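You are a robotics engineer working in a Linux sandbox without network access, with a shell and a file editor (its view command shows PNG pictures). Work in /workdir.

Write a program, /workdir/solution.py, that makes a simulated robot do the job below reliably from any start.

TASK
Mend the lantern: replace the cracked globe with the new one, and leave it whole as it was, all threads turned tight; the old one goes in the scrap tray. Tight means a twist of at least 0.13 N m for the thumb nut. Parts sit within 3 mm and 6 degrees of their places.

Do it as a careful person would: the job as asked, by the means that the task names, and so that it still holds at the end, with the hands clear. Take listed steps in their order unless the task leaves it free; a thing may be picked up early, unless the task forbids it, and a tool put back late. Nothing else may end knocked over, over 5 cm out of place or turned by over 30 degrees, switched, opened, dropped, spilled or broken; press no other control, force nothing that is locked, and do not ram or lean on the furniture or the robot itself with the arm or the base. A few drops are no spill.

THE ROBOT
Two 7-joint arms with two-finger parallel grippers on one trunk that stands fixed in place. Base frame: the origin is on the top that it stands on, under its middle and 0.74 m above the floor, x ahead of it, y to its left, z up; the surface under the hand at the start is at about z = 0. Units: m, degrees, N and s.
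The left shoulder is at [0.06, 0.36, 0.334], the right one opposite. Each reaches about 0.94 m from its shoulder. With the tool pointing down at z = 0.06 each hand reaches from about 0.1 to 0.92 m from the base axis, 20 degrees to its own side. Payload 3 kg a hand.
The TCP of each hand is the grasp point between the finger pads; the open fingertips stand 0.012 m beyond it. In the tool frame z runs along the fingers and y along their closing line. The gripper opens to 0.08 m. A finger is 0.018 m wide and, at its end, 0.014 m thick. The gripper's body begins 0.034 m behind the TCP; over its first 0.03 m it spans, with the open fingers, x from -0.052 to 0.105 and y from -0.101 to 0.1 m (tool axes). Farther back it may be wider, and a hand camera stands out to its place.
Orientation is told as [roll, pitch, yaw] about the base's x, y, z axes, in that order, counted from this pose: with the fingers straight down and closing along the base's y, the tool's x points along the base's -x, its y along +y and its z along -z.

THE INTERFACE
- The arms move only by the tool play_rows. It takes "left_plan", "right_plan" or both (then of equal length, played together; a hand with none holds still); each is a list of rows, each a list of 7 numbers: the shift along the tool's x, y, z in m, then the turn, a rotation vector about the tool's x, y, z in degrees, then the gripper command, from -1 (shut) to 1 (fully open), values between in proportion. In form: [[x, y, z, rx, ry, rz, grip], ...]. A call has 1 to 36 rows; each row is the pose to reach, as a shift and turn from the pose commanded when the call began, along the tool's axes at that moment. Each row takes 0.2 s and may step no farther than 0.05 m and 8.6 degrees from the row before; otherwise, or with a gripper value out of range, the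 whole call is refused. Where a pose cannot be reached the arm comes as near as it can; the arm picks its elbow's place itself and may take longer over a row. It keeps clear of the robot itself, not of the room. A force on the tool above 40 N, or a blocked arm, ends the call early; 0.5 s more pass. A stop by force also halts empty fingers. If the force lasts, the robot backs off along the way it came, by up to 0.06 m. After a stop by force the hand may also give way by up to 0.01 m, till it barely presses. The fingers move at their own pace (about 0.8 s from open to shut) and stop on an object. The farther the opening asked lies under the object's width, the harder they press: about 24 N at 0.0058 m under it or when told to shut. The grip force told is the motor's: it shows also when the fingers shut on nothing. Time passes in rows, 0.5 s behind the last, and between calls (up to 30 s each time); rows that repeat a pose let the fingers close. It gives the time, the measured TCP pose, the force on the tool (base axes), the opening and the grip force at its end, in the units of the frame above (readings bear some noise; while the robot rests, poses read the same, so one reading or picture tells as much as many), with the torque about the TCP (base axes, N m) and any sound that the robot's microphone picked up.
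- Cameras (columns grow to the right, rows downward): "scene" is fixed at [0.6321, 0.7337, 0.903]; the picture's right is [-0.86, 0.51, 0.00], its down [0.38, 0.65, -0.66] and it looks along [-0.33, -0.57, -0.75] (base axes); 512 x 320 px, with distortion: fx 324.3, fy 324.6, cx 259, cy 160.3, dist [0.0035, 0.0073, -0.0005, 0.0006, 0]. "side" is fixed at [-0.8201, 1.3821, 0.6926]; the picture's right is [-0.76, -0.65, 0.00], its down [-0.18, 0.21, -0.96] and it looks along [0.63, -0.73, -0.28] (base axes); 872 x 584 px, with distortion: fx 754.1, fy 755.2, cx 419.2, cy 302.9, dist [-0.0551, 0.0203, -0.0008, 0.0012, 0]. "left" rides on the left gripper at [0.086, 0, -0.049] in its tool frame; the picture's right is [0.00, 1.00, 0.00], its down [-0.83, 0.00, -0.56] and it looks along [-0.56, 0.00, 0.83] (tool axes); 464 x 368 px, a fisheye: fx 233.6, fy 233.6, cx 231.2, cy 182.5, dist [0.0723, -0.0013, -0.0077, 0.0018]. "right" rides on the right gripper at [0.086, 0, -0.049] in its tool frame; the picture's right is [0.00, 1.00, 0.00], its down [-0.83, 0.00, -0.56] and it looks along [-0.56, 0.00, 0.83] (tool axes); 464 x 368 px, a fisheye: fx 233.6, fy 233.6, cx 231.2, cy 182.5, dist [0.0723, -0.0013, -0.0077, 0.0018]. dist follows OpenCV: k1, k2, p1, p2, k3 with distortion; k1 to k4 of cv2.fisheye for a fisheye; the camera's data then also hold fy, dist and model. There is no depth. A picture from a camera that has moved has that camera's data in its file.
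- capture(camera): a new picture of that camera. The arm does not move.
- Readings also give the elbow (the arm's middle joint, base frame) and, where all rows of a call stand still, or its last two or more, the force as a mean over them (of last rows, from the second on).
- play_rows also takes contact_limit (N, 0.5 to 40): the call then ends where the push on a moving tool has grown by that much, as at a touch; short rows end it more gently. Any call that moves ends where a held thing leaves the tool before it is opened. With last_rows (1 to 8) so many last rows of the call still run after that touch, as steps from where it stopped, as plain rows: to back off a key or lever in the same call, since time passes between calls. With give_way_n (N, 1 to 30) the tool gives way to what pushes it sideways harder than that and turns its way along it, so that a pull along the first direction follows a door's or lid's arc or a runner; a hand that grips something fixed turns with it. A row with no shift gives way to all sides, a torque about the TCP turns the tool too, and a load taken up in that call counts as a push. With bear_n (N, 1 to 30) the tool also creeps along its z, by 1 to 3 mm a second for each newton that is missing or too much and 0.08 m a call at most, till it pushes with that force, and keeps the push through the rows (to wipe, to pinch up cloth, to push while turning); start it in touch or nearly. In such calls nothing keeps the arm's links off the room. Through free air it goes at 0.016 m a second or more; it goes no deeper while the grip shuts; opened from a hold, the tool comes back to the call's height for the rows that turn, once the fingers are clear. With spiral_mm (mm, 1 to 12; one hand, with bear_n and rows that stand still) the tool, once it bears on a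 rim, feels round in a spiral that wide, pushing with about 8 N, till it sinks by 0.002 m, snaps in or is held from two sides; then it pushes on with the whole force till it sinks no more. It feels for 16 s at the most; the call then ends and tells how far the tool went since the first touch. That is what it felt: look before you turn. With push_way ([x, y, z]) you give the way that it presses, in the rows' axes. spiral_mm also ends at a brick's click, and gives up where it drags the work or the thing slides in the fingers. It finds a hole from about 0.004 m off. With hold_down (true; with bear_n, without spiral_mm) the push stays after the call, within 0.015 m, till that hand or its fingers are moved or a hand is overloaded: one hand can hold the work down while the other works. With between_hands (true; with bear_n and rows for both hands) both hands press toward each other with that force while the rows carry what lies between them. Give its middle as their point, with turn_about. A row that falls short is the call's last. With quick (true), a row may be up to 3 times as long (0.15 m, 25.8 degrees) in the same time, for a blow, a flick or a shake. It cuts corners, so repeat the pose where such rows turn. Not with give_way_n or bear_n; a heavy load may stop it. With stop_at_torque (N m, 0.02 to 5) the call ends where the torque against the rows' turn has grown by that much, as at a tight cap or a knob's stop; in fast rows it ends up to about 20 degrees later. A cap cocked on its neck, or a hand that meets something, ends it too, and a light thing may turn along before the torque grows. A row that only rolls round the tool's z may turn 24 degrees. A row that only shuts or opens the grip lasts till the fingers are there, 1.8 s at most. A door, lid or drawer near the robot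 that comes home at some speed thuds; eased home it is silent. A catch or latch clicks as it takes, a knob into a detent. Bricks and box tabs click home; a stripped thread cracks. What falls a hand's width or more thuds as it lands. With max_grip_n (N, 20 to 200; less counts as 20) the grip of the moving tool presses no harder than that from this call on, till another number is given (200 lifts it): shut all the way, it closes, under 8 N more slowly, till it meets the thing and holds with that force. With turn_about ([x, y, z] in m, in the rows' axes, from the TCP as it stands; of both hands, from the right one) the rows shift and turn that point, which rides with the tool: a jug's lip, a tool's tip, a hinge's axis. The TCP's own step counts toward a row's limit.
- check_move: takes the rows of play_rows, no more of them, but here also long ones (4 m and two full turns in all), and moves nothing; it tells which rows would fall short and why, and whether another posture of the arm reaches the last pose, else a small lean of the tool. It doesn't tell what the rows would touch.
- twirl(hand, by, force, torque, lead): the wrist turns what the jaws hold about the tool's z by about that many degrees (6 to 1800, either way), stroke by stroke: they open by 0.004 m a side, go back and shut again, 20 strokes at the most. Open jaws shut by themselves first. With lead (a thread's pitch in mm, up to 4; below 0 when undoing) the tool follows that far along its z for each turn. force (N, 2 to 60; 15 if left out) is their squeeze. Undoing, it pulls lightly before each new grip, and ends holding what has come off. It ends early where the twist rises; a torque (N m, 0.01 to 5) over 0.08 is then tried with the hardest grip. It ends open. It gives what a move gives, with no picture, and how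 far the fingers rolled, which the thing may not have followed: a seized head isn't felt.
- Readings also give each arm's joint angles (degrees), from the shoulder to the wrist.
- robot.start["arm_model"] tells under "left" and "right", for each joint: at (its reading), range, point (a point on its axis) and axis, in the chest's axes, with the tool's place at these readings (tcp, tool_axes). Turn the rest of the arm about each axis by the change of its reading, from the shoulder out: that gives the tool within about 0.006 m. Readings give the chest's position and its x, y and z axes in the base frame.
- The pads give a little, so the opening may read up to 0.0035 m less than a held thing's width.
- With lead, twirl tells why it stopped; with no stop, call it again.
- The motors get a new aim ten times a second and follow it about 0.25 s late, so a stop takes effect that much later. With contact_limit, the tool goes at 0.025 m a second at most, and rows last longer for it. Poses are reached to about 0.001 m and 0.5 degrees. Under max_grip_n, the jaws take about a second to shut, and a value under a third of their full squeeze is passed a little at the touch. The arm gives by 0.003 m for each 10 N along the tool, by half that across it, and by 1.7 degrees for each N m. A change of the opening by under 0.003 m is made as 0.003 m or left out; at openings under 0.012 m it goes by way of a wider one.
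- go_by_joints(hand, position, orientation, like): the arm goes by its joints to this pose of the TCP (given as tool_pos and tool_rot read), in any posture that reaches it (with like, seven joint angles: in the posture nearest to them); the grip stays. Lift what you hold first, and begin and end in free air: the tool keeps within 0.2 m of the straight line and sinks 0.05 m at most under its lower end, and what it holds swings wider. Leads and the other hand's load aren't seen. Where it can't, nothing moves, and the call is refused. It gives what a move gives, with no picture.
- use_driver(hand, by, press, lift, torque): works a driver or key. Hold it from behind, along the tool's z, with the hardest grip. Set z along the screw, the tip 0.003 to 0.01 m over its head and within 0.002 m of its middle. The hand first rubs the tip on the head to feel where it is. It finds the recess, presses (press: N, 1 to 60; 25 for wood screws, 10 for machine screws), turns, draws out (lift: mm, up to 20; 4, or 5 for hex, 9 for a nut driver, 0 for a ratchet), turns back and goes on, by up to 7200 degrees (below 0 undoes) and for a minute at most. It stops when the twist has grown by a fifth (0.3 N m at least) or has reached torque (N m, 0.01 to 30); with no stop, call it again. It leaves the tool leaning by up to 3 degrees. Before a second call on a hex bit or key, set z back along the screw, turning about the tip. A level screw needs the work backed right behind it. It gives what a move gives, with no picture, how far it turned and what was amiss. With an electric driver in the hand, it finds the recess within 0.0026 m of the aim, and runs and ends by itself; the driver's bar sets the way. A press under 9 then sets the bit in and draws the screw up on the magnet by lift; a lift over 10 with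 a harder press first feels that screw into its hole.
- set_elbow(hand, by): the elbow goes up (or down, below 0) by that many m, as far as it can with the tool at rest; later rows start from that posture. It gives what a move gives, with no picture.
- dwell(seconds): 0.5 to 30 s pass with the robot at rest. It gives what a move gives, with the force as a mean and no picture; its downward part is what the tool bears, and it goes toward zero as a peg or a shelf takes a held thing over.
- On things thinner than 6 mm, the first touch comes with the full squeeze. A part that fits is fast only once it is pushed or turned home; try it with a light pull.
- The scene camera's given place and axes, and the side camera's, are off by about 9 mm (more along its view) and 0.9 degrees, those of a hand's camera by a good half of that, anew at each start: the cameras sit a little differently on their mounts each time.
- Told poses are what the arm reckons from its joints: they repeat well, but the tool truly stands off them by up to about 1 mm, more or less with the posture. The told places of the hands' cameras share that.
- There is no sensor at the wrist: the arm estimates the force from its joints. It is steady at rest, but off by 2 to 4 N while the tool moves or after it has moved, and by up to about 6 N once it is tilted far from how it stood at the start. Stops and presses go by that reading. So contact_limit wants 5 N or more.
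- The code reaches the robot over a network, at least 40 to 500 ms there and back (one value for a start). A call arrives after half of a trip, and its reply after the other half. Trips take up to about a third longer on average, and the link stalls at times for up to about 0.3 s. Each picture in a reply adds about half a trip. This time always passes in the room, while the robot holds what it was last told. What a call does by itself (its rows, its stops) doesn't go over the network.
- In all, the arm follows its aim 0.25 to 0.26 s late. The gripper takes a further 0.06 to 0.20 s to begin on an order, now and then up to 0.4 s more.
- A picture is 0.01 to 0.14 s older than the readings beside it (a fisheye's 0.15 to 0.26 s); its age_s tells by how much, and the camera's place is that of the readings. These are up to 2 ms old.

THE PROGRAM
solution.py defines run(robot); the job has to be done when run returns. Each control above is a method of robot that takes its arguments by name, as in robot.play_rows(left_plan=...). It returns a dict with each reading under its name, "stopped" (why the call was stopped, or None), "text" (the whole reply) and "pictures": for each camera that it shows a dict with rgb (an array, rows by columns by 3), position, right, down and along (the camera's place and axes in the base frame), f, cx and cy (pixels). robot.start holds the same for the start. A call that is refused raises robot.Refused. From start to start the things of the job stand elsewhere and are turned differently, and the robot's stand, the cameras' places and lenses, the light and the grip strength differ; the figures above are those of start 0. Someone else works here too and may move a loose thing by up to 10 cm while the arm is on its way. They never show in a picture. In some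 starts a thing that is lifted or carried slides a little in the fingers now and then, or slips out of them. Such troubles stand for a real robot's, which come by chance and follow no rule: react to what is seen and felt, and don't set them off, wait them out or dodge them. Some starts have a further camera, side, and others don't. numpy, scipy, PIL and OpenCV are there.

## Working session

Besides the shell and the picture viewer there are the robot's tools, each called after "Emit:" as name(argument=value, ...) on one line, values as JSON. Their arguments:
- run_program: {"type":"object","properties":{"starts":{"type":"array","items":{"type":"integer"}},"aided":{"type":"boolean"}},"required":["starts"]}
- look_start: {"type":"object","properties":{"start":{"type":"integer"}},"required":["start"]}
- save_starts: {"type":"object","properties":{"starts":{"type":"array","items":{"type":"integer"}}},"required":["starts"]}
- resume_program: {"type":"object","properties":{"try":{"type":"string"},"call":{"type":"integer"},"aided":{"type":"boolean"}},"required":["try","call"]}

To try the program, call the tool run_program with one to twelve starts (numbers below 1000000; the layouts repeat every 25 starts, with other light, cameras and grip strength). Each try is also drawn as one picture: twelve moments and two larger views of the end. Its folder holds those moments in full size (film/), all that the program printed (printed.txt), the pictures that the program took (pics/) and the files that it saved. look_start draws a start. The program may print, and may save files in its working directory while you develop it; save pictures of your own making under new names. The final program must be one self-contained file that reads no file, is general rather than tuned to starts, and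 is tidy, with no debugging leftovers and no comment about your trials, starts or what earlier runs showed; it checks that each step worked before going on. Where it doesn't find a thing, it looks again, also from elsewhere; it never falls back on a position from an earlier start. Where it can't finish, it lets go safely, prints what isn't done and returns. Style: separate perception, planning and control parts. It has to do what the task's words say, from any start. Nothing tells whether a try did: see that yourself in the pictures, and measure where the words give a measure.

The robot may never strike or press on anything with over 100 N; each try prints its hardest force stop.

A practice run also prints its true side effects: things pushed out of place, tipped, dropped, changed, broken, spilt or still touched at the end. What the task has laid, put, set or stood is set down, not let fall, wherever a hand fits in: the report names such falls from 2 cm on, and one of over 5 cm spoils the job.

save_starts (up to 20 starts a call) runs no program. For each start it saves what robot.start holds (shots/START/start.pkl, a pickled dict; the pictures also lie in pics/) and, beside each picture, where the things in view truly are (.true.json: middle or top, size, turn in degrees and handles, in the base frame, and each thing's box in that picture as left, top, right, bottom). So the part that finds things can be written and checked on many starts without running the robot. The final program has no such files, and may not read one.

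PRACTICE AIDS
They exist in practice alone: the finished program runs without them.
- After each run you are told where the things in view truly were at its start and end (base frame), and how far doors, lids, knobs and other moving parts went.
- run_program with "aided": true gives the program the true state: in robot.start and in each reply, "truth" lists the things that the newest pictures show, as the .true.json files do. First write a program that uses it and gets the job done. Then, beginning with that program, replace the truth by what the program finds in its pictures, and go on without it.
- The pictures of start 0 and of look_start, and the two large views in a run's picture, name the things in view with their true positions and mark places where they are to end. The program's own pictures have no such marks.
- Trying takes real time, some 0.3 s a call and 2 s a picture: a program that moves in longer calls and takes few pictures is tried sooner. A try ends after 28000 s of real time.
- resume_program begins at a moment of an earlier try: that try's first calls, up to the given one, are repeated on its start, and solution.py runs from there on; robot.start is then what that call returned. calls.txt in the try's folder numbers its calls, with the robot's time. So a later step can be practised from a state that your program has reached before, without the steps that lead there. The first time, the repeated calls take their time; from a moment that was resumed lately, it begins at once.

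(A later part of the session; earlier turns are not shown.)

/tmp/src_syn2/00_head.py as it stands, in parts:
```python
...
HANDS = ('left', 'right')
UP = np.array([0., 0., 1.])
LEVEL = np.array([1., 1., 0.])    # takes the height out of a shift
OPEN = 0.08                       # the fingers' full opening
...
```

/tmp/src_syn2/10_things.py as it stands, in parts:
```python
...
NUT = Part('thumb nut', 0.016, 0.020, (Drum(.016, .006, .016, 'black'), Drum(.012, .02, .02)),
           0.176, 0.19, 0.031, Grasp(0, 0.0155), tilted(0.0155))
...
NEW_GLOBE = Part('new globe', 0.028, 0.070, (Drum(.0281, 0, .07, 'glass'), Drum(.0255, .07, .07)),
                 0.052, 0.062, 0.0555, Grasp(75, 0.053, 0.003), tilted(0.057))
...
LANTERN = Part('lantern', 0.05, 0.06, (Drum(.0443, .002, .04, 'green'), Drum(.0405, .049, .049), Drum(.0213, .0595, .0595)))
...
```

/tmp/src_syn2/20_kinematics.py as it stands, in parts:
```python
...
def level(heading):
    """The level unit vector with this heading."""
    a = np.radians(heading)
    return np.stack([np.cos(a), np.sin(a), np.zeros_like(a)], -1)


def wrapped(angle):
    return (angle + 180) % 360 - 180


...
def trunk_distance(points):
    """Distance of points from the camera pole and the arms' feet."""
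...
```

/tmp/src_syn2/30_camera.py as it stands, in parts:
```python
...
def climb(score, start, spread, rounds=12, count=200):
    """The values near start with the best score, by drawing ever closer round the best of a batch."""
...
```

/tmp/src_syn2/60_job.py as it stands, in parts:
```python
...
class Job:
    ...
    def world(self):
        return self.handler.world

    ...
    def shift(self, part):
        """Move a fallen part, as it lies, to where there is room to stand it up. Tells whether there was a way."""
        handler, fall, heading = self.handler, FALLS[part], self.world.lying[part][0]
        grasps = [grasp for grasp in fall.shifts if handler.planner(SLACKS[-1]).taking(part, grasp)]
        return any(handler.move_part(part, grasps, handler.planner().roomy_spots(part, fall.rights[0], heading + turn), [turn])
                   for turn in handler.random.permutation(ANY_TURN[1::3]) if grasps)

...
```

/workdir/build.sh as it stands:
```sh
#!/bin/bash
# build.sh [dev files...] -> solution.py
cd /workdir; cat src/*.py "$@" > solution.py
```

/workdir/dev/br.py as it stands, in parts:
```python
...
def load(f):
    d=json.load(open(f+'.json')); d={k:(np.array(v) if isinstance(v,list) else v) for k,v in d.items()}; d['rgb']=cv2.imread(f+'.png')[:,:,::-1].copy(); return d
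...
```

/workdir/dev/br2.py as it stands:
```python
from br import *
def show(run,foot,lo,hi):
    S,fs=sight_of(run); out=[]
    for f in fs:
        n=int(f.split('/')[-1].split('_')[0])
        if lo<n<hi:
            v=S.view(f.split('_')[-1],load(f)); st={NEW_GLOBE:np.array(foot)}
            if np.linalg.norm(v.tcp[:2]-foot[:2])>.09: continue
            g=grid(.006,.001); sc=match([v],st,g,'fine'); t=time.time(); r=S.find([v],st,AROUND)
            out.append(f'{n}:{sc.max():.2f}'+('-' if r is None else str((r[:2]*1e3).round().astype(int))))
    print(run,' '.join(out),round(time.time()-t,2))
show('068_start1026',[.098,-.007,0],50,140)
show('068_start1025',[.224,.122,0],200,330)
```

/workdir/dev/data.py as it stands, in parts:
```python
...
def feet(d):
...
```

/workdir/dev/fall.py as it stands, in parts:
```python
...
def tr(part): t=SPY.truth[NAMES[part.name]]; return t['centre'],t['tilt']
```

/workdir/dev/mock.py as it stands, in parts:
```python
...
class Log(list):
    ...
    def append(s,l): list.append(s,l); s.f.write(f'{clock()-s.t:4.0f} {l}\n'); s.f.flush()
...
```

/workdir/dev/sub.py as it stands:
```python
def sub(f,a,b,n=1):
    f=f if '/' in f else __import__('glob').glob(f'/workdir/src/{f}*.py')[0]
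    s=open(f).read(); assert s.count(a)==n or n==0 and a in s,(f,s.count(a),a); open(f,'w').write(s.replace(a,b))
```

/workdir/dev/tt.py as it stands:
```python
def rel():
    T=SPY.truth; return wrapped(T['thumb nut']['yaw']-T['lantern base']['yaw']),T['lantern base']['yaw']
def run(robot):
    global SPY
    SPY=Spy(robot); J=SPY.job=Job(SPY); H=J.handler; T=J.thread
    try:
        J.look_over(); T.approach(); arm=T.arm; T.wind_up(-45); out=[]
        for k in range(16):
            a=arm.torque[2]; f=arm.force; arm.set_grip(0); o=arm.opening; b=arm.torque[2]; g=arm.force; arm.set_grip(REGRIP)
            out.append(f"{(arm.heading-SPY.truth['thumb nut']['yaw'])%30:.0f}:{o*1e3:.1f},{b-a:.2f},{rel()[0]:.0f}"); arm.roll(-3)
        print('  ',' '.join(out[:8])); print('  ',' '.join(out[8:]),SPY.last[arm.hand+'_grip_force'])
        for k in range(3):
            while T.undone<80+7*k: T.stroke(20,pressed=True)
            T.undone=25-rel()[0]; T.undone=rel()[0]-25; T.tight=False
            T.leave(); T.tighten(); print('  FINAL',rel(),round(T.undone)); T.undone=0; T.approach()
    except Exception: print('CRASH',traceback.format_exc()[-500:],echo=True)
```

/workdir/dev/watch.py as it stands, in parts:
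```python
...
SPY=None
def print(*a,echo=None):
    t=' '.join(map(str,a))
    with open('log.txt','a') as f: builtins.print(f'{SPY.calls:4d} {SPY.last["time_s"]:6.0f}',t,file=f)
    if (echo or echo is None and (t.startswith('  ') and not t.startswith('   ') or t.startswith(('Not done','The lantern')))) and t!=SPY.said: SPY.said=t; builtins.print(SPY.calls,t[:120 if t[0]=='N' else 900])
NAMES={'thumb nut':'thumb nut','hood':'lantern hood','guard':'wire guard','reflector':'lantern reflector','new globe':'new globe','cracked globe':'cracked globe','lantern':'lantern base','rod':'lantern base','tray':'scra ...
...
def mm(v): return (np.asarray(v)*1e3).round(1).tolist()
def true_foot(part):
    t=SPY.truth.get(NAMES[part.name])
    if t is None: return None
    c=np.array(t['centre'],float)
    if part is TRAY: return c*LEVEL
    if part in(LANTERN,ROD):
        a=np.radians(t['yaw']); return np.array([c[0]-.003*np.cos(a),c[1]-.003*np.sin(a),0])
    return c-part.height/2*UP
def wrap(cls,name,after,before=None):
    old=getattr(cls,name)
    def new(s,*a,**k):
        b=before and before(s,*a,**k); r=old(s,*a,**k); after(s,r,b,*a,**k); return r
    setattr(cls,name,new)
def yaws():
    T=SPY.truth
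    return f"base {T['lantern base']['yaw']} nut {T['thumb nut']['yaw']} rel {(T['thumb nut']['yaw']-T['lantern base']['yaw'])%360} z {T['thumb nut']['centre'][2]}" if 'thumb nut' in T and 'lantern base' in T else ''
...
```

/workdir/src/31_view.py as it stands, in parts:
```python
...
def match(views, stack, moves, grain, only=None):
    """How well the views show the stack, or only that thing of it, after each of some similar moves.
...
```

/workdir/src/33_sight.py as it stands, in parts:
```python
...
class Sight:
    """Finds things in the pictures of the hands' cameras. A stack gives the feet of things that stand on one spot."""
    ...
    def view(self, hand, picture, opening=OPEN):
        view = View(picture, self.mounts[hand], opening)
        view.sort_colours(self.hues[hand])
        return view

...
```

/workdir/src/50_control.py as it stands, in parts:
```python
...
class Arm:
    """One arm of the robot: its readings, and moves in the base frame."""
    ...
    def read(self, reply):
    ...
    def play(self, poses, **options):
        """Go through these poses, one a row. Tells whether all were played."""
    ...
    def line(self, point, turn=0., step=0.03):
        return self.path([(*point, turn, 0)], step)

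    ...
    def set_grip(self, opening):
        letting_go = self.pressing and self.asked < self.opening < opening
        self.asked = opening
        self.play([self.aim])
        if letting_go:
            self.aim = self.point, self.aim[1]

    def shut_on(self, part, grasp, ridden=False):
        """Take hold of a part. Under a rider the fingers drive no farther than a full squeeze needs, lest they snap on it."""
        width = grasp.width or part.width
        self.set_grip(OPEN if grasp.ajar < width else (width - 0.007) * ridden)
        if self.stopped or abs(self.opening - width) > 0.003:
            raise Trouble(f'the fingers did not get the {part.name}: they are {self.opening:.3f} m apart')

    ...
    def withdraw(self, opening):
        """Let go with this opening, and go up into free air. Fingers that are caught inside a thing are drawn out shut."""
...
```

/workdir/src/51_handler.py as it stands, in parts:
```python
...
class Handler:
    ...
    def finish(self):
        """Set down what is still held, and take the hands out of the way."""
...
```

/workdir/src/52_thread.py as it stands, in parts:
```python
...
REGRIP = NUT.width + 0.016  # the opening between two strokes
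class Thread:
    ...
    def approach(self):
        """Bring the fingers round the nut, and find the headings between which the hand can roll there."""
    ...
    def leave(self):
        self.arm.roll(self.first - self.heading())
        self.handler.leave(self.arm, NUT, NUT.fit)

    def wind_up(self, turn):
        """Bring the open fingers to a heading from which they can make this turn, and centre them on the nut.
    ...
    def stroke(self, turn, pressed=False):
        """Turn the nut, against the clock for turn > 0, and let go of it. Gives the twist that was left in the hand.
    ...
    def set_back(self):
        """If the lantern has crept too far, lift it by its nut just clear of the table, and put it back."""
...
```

View /workdir/pics/m1025.png

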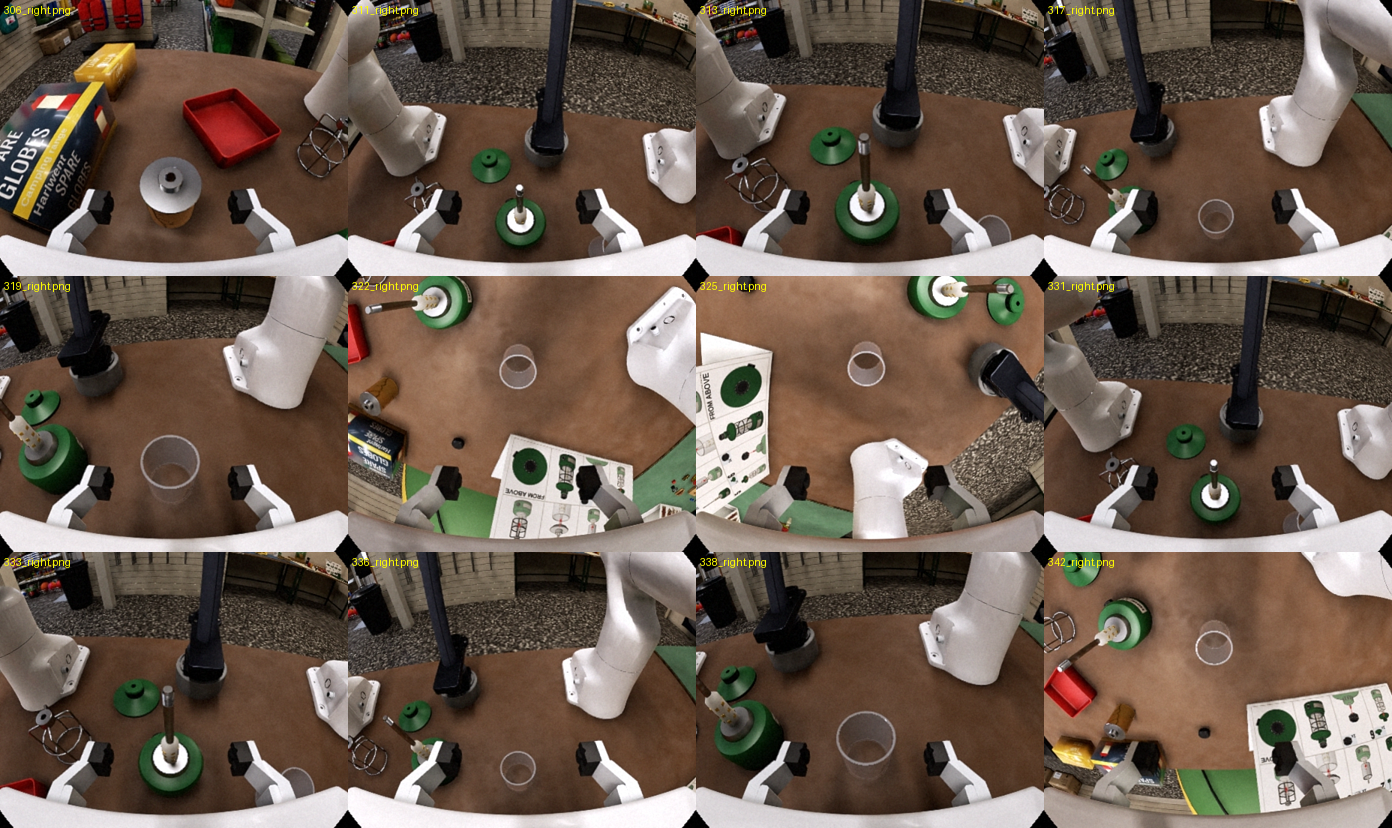

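```bash
cd /workdir/dev; sed -i "s/^UNDECIDED = [0-9.]* /UNDECIDED = 0.35 /" ../src/31_view.py; cat > br3.py <<'E'
from br import *
import pickle,os
rng=np.random.default_rng(0); true=[]; false=[]
for run in sorted(glob.glob('/workdir/runs/0[56][156]_start*')):
    fs=sorted(glob.glob(run+'/p*.pkl'))
    if len(fs)<20: continue
    def pic(f):
        d=pickle.load(open(f,'rb')); d['pic']['rgb']=cv2.imread(f[:-3]+'png')[:,:,::-1].copy(); return d
    D=[pic(f) for f in fs[:8]]; S=Sight({h:[d['pic'] for d in D if d['hand']==h] for h in HANDS})
    for f in fs[8:]:
        if not f.endswith(('look.pkl','left.pkl')): continue
        d=pic(f); t=d['truth'].get('new globe')
        if not t or 'new globe' not in d['seen']: continue
        c=np.array(t['centre']); v=S.view(d['hand'],d['pic'])
        if abs(c[2]-.035)<.002 and t.get('tilt',0)<3 and np.linalg.norm(v.tcp[:2]-c[:2])<.06:
            st={NEW_GLOBE:c*LEVEL}; sc=lambda st:match([v],st,climb(lambda m:match([v],st,m,'fine')-.01*np.square(m[:,2]/.002),np.zeros(3),[.002,.002,.001],8,80)[None],'fine')[0]
            true.append(sc(st))
            for a in (0,90,180,270):
                p=c*LEVEL+.06*level(float(a+rng.uniform(0,90)))
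                if all(np.linalg.norm(np.array(x.get('centre',x.get('top')))[:2]-p[:2])>.06 for n,x in d['truth'].items() if n!='new globe') and trunk_distance(p)>.03: false.append(sc({NEW_GLOBE:p}))
print(len(true),np.percentile(true,[0,2,10,50]).round(2),len(false),np.percentile(false,[50,90,98,100]).round(2))
E
time python3 br3.py
```

```text
115 [0.39 0.41 0.49 0.62] 407 [0.07 0.14 0.24 0.32]
real	1m17.824s
user	1m9.751s
sys	0m3.287s
```

```bash
cd /workdir/dev; python3 - <<'E'
from sub import sub
sub('33','''        others lists things with their feet, where the stack cannot be.
        """
        shifts''','''        others lists things with their feet, where the stack cannot be.
        The clear globe shows faintly in the shade, so it is given credit for standing where it is expected.
        """
        shifts''')
sub('33','''            score = match(views, stack, shift[None], grain)[0]
''','''            score = match(views, stack, shift[None], grain)[0]
            score += 0.06 * (list(stack) == [NEW_GLOBE] and np.linalg.norm(shift) < 0.008)
''')
E
python3 br2.py; cat fall.py | head -40; cat tight.py | head -30; awk 'length>130{print FILENAME": "FNR": "length}' ../src/*.py
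```

```text
068_start1026 52:0.43[3 1] 54:0.55[2 1] 58:0.69[1 2] 62:0.45[2 1] 64:0.53[2 0] 68:0.70[1 2] 78:0.44[2 1] 80:0.41[2 0] 84:0.53[2 1] 87:0.71[1 2] 98:0.41[2 1] 100:0.42[1 1] 104:0.40[0 0] 107:0.44[-1  1] 112:0.43[2 1] 114:0.42[1 1] 118:0.40[1 0] 121:0.43[-1  1] 134:0.42[2 1] 136:0.40[2 0] 0.21
068_start1025 317:0.40[-2  1] 319:0.33[-2  2] 322:0.48[4 3] 325:0.55[-1  5] 0.15
# harness: take up a resumed state, with the places from the truth
def from_truth(robot):
    global SPY
    SPY=Spy(robot); J=SPY.job=Job(SPY); H=J.handler
    H.world.field[:]=trunk_distance(np.moveaxis(np.indices(SPACE_SHAPE),0,-1)*SPACE_CELL+SPACE_CORNER)
    views=H.look_round(0.); top=table_top(views); feet={}; lying={}
    for p in (*WHOLE,TRAY,NEW_GLOBE):
        t=SPY.truth[NAMES[p.name]]; feet[p]=true_foot(p)
        if t.get('tilt',0)>8: feet[p]=feet[p]*LEVEL; lying[p]=(0,t['tilt'])
    H.world=World(clutter_heights(views,top,feet),top).changed(feet); H.world.lying=lying
    J.spots={}; J.thread.undone=OFF_THREAD; J.thread.tight=False
    print('   ',{p.name:(f.round(2).tolist(),lying.get(p,(0,0))[1]) for p,f in feet.items() if p.fit})
    return J,H
def tr(part): t=SPY.truth[NAMES[part.name]]; return t['centre'],t['tilt']
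import sys,glob,re,numpy as np
for f in sorted(glob.glob(f'/workdir/runs/{sys.argv[1]}_*/log.txt')):
    L=[re.search(r'stroke (-18|-8) undone (\S+) twist (\S+) before: base (\S+) nut \S+ rel (\S+)',l) for l in open(f)]; L=[list(map(float,m.groups())) for m in L if m]
    e=[re.search(r' tight .* to base (\S+) nut \S+ rel (\S+)',l) for l in open(f)]; e=[list(map(float,m.groups())) for m in e if m]
    if L and e:
        L=np.array(L); w=lambda a:(a+180)%360-180; b=w(np.diff(np.r_[L[:,3],e[-1][0]])); r=w(np.diff(np.r_[L[:,4],e[-1][1]]))
        print(f.split('/')[3],int(L[-1,1]),' '.join(f'{int(-x)}>{int(-y)}/b{int(-z)}:{t:.2f}' for x,y,z,t in list(zip(L[:,0],r,b,L[:,2]))[-7:]))
```

```bash
cd /workdir; cat > dev/e82.py <<'E'

def run(robot):
    for h in HANDS:
        a=Arm(robot,h)
        if a.point[2]<.22: a.asked=a.opening; a.withdraw(OPEN); robot.start=robot.dwell(seconds=.5)
    for c in ('scene','left','right'): pass
    J,H=from_truth2(robot)
    L=H.world.feet[LANTERN]
    J.thread.places=[min(map(np.array,([.022,.21,0],[.259,.197,0],[.15,-.11,0])),key=lambda p:np.linalg.norm(p-L))]
    J.thread.undone=-25
    wrap(Thread,'set_back',lambda s,r,b:print('  set_back',b,'->',yaws(),mm(H.world.feet[LANTERN]),s.arm.force),lambda s:(yaws(),mm(H.world.feet[LANTERN])))
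    J.run()
E
python3 - <<'E'
s=open('/workdir/dev/fall.py').read().split('def tr(')[0].replace('from_truth','from_truth2').replace("t=SPY.truth[NAMES[p.name]]; feet[p]=true_foot(p)","t=SPY.truth.get(NAMES[p.name],{}); feet[p]=true_foot(p) if t else true_foot(LANTERN)+p.seat*UP")
open('/workdir/dev/e82.py','a').write(s)
E
./build.sh dev/watch.py dev/e82.py; python3 -c "import solution"; tail -1 runs/068_start1024/calls.txt
```

```text
692 1221.8 s go_by_joints
```

Emit:
resume_program(try="068_start1033", call=1116, aided=true)

```text
start 1033: the program ran to its end; ended at 1793 s after 100 calls; force stops 0; side effects: none; picture: runs/078_start1033/film.png
truly, at the start (base frame, m): lantern base middle [0.022, 0.207, 0.095], turned -79.0 degrees; new globe middle [0.184, 0.235, 0.035], turned 46.0 degrees; wire guard middle [0.022, 0.21, 0.101], turned -79.0 degrees; lantern hood middle [0.022, 0.21, 0.158], turned -79.0 degrees; thumb nut middle [0.022, 0.21, 0.186], turned -79.0 degrees; cracked globe middle [0.022, 0.21, 0.087], turned -79.0 degrees; lamp scrap top [0.175, 0.032, 0.004], turned -174.0 degrees; leaflet middle [0.407, 0.547, 0.133], turned -78.0 degrees; spare globes box middle [0.55, 0.0, 0.045], turned -89.0 degrees; lamp cells box middle [0.55, -0.24, 0.035], turned -92.0 degrees
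truly, at the end (base frame, m): lantern base middle [0.029, 0.203, 0.095], turned -91.0 degrees; new globe middle [0.03, 0.206, 0.087], turned -26.0 degrees; wire guard middle [0.03, 0.205, 0.1], turned 173.0 degrees; lantern hood middle [0.03, 0.205, 0.158], turned -34.0 degrees; thumb nut middle [0.029, 0.206, 0.186], turned 64.0 degrees; cracked globe middle [0.171, 0.035, 0.039], turned -81.0 degrees; lamp scrap top [0.175, 0.032, 0.004], turned -174.0 degrees
83   the thumb nut took a twist of 0.26 N m
91   set_back ('base -90.0 nut 64.0 rel 154.0 z 0.186', [36.9, 219.0, 0.0]) -> base -91.0 nut 64.0 rel 155.0 z 0.186 [29.8, 205.6, 0.0] [-0.4 -1.5 -1. ]
96     tight -88 from base -88.0 nut 101.0 rel 189.0 z 0.186 to base -91.0 nut 64.0 rel 155.0 z 0.186
100 The lantern is mended.
```

Emit:
resume_program(try="068_start1024", call=692, aided=true)

```text
start 1024: the program ran to its end; ended at 1367 s after 95 calls; force stops 0; side effects: none; picture: runs/079_start1024/film.png
truly, at the start (base frame, m): lantern base middle [0.257, 0.194, 0.095], turned -121.0 degrees; new globe middle [0.102, 0.216, 0.035], turned 10.0 degrees; wire guard middle [0.259, 0.197, 0.101], turned -121.0 degrees; lantern hood middle [0.259, 0.197, 0.158], turned -121.0 degrees; thumb nut middle [0.259, 0.197, 0.186], turned -121.0 degrees; cracked globe middle [0.259, 0.197, 0.087], turned -121.0 degrees; lamp scrap top [0.171, 0.008, 0.004], turned -92.0 degrees; leaflet middle [0.486, 0.481, 0.133], turned -84.0 degrees; spare globes box middle [0.55, 0.0, 0.045], turned -89.0 degrees
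truly, at the end (base frame, m): lantern base middle [0.257, 0.194, 0.095], turned -142.0 degrees; new globe middle [0.259, 0.196, 0.087], turned -39.0 degrees; wire guard middle [0.259, 0.196, 0.1], turned -147.0 degrees; lantern hood middle [0.26, 0.196, 0.158], turned -137.0 degrees; thumb nut middle [0.259, 0.196, 0.186], turned 29.0 degrees; cracked globe middle [0.172, 0.008, 0.039], turned 134.0 degrees; lamp scrap top [0.171, 0.008, 0.004], turned -92.0 degrees
79   the thumb nut took a twist of 0.19 N m
87   set_back ('base -142.0 nut 29.0 rel 171.0 z 0.186', [245.3, 234.9, 0.0]) -> base -142.0 nut 29.0 rel 171.0 z 0.186 [259.0, 197.0, 0.0] [-1.4  0.4  0.6]
92     tight -79 from base -119.0 nut 81.0 rel 200.0 z 0.186 to base -142.0 nut 29.0 rel 171.0 z 0.186
95 The lantern is mended.
```

```bash
cd /workdir; ./build.sh; grep -h "stroke " runs/078_start1033/log.txt runs/079_start1024/log.txt | grep -v find | cut -c1-150; grep -n "stroke\|tight" dev/watch.py | cut -c1-330
```

```text
  50   1724       stroke -18 undone -43 twist 0.05 before: base -88.0 nut 97.0 rel 185.0 z 0.186
  58   1734       stroke -18 undone -61 twist 0.16 before: base -90.0 nut 84.0 rel 174.0 z 0.186
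  67   1746       stroke -9 undone -70 twist 0.19 before: base -90.0 nut 81.0 rel 171.0 z 0.186
  75   1756       stroke -9 undone -79 twist 0.24 before: base -91.0 nut 73.0 rel 164.0 z 0.186
  83   1766       stroke -9 undone -88 twist 0.26 before: base -90.0 nut 64.0 rel 154.0 z 0.186
  48   1301       stroke -18 undone -43 twist 0.14 before: base -135.0 nut 63.0 rel 198.0 z 0.186
  56   1311       stroke -9 undone -52 twist 0.08 before: base -140.0 nut 54.0 rel 194.0 z 0.186
  64   1321       stroke -9 undone -61 twist 0.19 before: base -140.0 nut 45.0 rel 185.0 z 0.186
  72   1331       stroke -9 undone -70 twist 0.18 before: base -140.0 nut 37.0 rel 177.0 z 0.186
  79   1340       stroke -9 undone -79 twist 0.19 before: base -142.0 nut 29.0 rel 171.0 z 0.186
25:                tag=next((t for t,k in(('survey','look_round'),('seek','look_down'),('held','right_load'),('lift','draw_off'),('left','leave'),('look','approach'),('stroke','wind_up'),('base','close_in')) if k in fs),'x')
80:wrap(Thread,'stroke',lambda s,r,b,turn,pressed=False:print('      stroke',round(turn),'undone',round(s.undone),'twist',round(r,2),'before:',yaws()))
82:wrap(Thread,'tighten',lambda s,r,b:print('    tight',round(s.undone),'from',b,'to',yaws(),echo=bool(SPY.truth)),lambda s:yaws())
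```

```bash
cd /workdir; python3 - <<'E'
s=open('/workdir/dev/e82.py').read(); base=s[s.index('# harness: take up'):]
open('/workdir/dev/e83.py','w').write('''
def rel():
    T=SPY.truth; return int((T['thumb nut']['yaw']-T['lantern base']['yaw'])%360),int(T['lantern base']['yaw'])
def sweep(arm,step,count):
    out=[]
    for k in range(count):
        arm.play(arm.line(arm.aim[0],step)); out.append('%d/%d:%.2f'%(*rel(),arm.torque[2]))
    print(' '.join(out),'F',arm.force,echo=True)
def run(robot):
    J,H=from_truth2(robot); T=J.thread; T.undone=-25
    T.approach(); T.wind_up(60); arm=T.arm
    arm.shut_on(NUT,NUT.fit); arm.play(arm.line(arm.aim[0]-.004*UP)); print('start',rel(),arm.torque,arm.force,echo=True)
    sweep(arm,2,32); sweep(arm,-2,56)
    a=arm.torque[2]; arm.set_grip(REGRIP); print('released',a,arm.torque[2],echo=True)
'''+base)
E
./build.sh dev/watch.py dev/e83.py; python3 -c "import solution"
```

```text
(no output)
```

Emit:
resume_program(try="068_start1029", call=652, aided=true)

```text
start 1029: the program ran to its end; ended at 1122 s after 132 calls; force stops 0; side effects: none; picture: runs/080_start1029/film.png
truly, at the start (base frame, m): lantern base middle [0.154, -0.019, 0.095], turned -53.0 degrees; new globe middle [0.158, 0.135, 0.035], turned -162.0 degrees; wire guard middle [0.152, -0.017, 0.101], turned -53.0 degrees; lantern hood middle [0.152, -0.017, 0.158], turned -53.0 degrees; thumb nut middle [0.152, -0.017, 0.186], turned -53.0 degrees; cracked globe middle [0.152, -0.017, 0.087], turned -53.0 degrees; lamp scrap top [0.16, -0.189, 0.004], turned -113.0 degrees; spare globes box middle [0.6, -0.05, 0.045], turned -89.0 degrees; lamp cells box middle [0.6, -0.29, 0.035], turned -92.0 degrees
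truly, at the end (base frame, m): lantern base middle [0.164, -0.016, 0.095], turned -60.0 degrees; new globe middle [0.163, -0.013, 0.087], turned -176.0 degrees; lantern reflector middle [0.163, -0.013, 0.125], turned -93.0 degrees; wire guard middle [0.163, -0.013, 0.1], turned -68.0 degrees; lantern hood middle [0.163, -0.013, 0.158], turned -68.0 degrees; thumb nut middle [0.163, -0.013, 0.186], turned 89.0 degrees; cracked globe middle [0.157, -0.189, 0.039], turned -122.0 degrees; lamp scrap top [0.16, -0.189, 0.004], turned -113.0 degrees; scrap tray middle [0.16, -0.189, 0.018], turned -113.0 degrees
43 start (185, -52) [ 0.12 -0.19 -0.17] [-2.1  0.8 11.3]
75 186/-52:-0.21 188/-52:-0.27 190/-52:-0.10 192/-52:-0.18 194/-52:-0.16 196/-52:-0.14 199/-52:-0.14 200/-52:-0.08 202/-52:-0.18 205/-52:-0.08 206/-52:-0.13 209/-52:-0.14 211/-52:-0.05 213/-52:0.03 215/-52:0.00 217/-52:0.05 219/-52:-0.05 221/-52:-0.02 223/-52:-0.08 225/-52:-0.10 227/-52:-0.03 229/-52:-0.15 231/-52:-0.10 233/-52:-0.06 235/-52:-0.01 237/-52:0.03 239/-52:0.07 241/-52:0.07 243/-52:0.02 245/-52:0.05 247/-52:-0.04 250/-52:-0.08 F [-3.3  2.3  9.2]
131 248/-52:0.04 246/-52:-0.02 244/-52:0.01 242/-52:0.17 240/-52:0.07 238/-52:0.08 241/-53:0.05 239/-53:0.17 237/-53:0.10 235/-53:0.08 233/-53:-0.01 231/-53:0.01 229/-53:0.14 226/-53:0.07 225/-53:0.15 223/-53:0.06 221/-53:0.13 219/-53:0.19 217/-53:0.18 215/-53:0.13 213/-53:0.07 211/-53:0.12 209/-53:0.05 206/-53:0.11 204/-53:0.11 203/-53:-0.03 201/-53:0.12 199/-54:0.15 198/-54:0.17 196/-54:0.28 193/-54:0.09 192/-54:0.06 190/-54:0.21 187/-54:0.25 186/-54:0.27 184/-54:0.26 182/-54:0.32 181/-55:0.28 179/-55:0.30 177/-55:0.20 175/-55:0.24 173/-55:0.27 172/-56:0.13 171/-57:0.17 169/-58:0.15 168/-59:0.15 167/-59:0.30 165/-59:0.28 163/-59:0.18 161/-59:0.23 159/-59:0.26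 156/-59:0.33 155/-59:0.25 153/-59:0.31 151/-59:0.36 150/-60:0.23 F [-0.5  2.6  8.4]
132 released 0.23 0.01
```

```bash
cd /workdir; python3 - <<'E'
s=open('/workdir/dev/e82.py').read(); base=s[s.index('# harness: take up'):]
open('/workdir/dev/e84.py','w').write('''
def rel():
    T=SPY.truth; return int((T['thumb nut']['yaw']-T['lantern base']['yaw'])%360),int(T['lantern base']['yaw'])
def run(robot):
    J,H=from_truth2(robot); T=J.thread; T.undone=-25
    T.approach(); r0,b0=rel(); out=[]; p0=H.world.feet[LANTERN]
    for k in range(20):
        t=T.stroke(-9,pressed=True); r,b=rel(); out.append('%d/%d:%.2f'%((r0-r+20)%360-20,wrapped(b0-b),t)+(str(SPY.last.get('heard')) if SPY.last.get('heard') else ''))
    print(' '.join(out),'crept',mm(H.world.feet[LANTERN]-p0),echo=True)
    T.set_back(); T.leave(); H.finish()
'''+base)
E
./build.sh dev/watch.py dev/e84.py; python3 -c "import solution"; tail -qn1 runs/067_start1014/calls.txt runs/068_start1031/calls.txt
```

```text
626 1022.0 s go_by_joints
610 1009.2 s go_by_joints
```

Emit:
resume_program(try="068_start1029", call=652, aided=true)

```text
start 1029: the program ran to its end; ended at 1219 s after 206 calls; force stops 0; side effects: none; picture: runs/081_start1029/film.png
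truly, at the start (base frame, m): lantern base middle [0.154, -0.019, 0.095], turned -53.0 degrees; new globe middle [0.158, 0.135, 0.035], turned -162.0 degrees; wire guard middle [0.152, -0.017, 0.101], turned -53.0 degrees; lantern hood middle [0.152, -0.017, 0.158], turned -53.0 degrees; thumb nut middle [0.152, -0.017, 0.186], turned -53.0 degrees; cracked globe middle [0.152, -0.017, 0.087], turned -53.0 degrees; lamp scrap top [0.16, -0.189, 0.004], turned -113.0 degrees; spare globes box middle [0.6, -0.05, 0.045], turned -89.0 degrees; lamp cells box middle [0.6, -0.29, 0.035], turned -92.0 degrees
truly, at the end (base frame, m): lantern base middle [0.159, -0.019, 0.095], turned -166.0 degrees; new globe middle [0.163, -0.019, 0.087], turned 78.0 degrees; lantern reflector middle [0.162, -0.019, 0.125], turned 162.0 degrees; wire guard middle [0.162, -0.019, 0.1], turned -173.0 degrees; lantern hood middle [0.162, -0.019, 0.158], turned -173.0 degrees; thumb nut middle [0.162, -0.018, 0.186], turned -38.0 degrees; cracked globe middle [0.157, -0.189, 0.039], turned -122.0 degrees; lamp scrap top [0.16, -0.189, 0.004], turned -113.0 degrees
192 7/0:0.23 15/0:0.27 24/0:0.28 31/1:0.21 32/8:0.20 41/8:0.21 42/15:0.28 44/21:0.19 45/29:0.20 48/35:0.20 49/43:0.42 51/50:0.24 51/59:0.27 52/67:0.20 53/75:0.25 52/84:0.19 54/91:0.30 55/99:0.33 56/106:0.27 56/114:0.48 crept [0.2, -6.6, 0.0]
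```

Emit:
resume_program(try="067_start1014", call=626, aided=true)

```text
start 1014: the program ran to its end; ended at 1264 s after 209 calls; force stops 0; side effects: none; picture: runs/082_start1014/film.png
truly, at the start (base frame, m): lantern base middle [0.125, 0.143, 0.095], turned -97.0 degrees; new globe middle [0.141, -0.032, 0.035], turned -145.0 degrees; lantern reflector middle [0.125, 0.146, 0.126], turned -97.0 degrees; wire guard middle [0.125, 0.146, 0.101], turned -97.0 degrees; lantern hood middle [0.125, 0.146, 0.158], turned -97.0 degrees; thumb nut middle [0.125, 0.146, 0.186], turned -97.0 degrees; cracked globe middle [0.125, 0.146, 0.087], turned -97.0 degrees; lamp scrap top [0.255, -0.236, 0.004], turned -101.0 degrees; leaflet middle [0.444, 0.378, 0.133], turned -94.0 degrees; spare globes box middle [0.6, -0.15, 0.045], turned -89.0 degrees
truly, at the end (base frame, m): lantern base middle [0.103, 0.148, 0.095], turned -161.0 degrees; new globe middle [0.105, 0.15, 0.087], turned 100.0 degrees; lantern reflector middle [0.106, 0.15, 0.125], turned 109.0 degrees; wire guard middle [0.106, 0.15, 0.1], turned -167.0 degrees; lantern hood middle [0.106, 0.15, 0.158], turned -167.0 degrees; thumb nut middle [0.106, 0.149, 0.186], turned 0.0 degrees; cracked globe middle [0.256, -0.235, 0.039], turned 88.0 degrees; lamp scrap top [0.255, -0.236, 0.004], turned -101.0 degrees
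195 9/0:0.16 15/2:0.27 21/4:0.21 28/6:0.26 29/13:0.32 33/18:0.22 37/22:0.30 43/25:0.32 44/32:0.19 46/39:0.32 48/46:0.22 50/52:0.29 52/58:0.22 54/64:0.26 55/70:0.28 57/76:0.19 57/83:0.20 58/84:0.20 58/85:0.05 58/91:0.12 crept [-2.8, 3.4, 0.0]
```

Emit:
resume_program(try="068_start1031", call=610, aided=true)

```text
start 1031: the program ran to its end; ended at 1313 s after 235 calls; force stops 0; side effects: none; picture: runs/083_start1031/film.png
truly, at the start (base frame, m): lantern base middle [0.259, 0.14, 0.095], turned -81.0 degrees; new globe middle [0.084, 0.205, 0.035], turned -97.0 degrees; wire guard middle [0.259, 0.142, 0.101], turned -81.0 degrees; lantern hood middle [0.259, 0.142, 0.158], turned -81.0 degrees; thumb nut middle [0.259, 0.142, 0.186], turned -81.0 degrees; cracked globe middle [0.259, 0.142, 0.087], turned -81.0 degrees; lamp scrap top [0.194, -0.16, 0.004], turned -72.0 degrees; spare globes box middle [0.6, 0.0, 0.045], turned -89.0 degrees; leaflet middle [0.437, 0.549, 0.133], turned -80.0 degrees; lamp cells box middle [0.6, -0.24, 0.035], turned -92.0 degrees
truly, at the end (base frame, m): lantern base middle [0.275, 0.176, 0.095], turned 139.0 degrees; new globe middle [0.277, 0.174, 0.087], turned 92.0 degrees; wire guard middle [0.277, 0.174, 0.101], turned 137.0 degrees; lantern hood middle [0.277, 0.174, 0.158], turned 139.0 degrees; thumb nut middle [0.277, 0.174, 0.186], turned -40.0 degrees; cracked globe middle [0.189, -0.16, 0.039], turned -66.0 degrees; lamp scrap top [0.194, -0.16, 0.004], turned -72.0 degrees
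204 0/1:0.06 1/1:0.27 1/9:0.21 2/17:0.27 2/24:0.36 2/33:0.17 2/42:0.14 3/50:0.23 2/53:0.01 3/61:0.29 3/69:0.23 3/76:0.34 3/84:0.19 3/93:0.07 3/101:0.25 3/110:0.29 3/118:0.18 4/126:0.27 3/134:0.20 4/141:0.21 crept [8.7, 20.9, 0.0]
```

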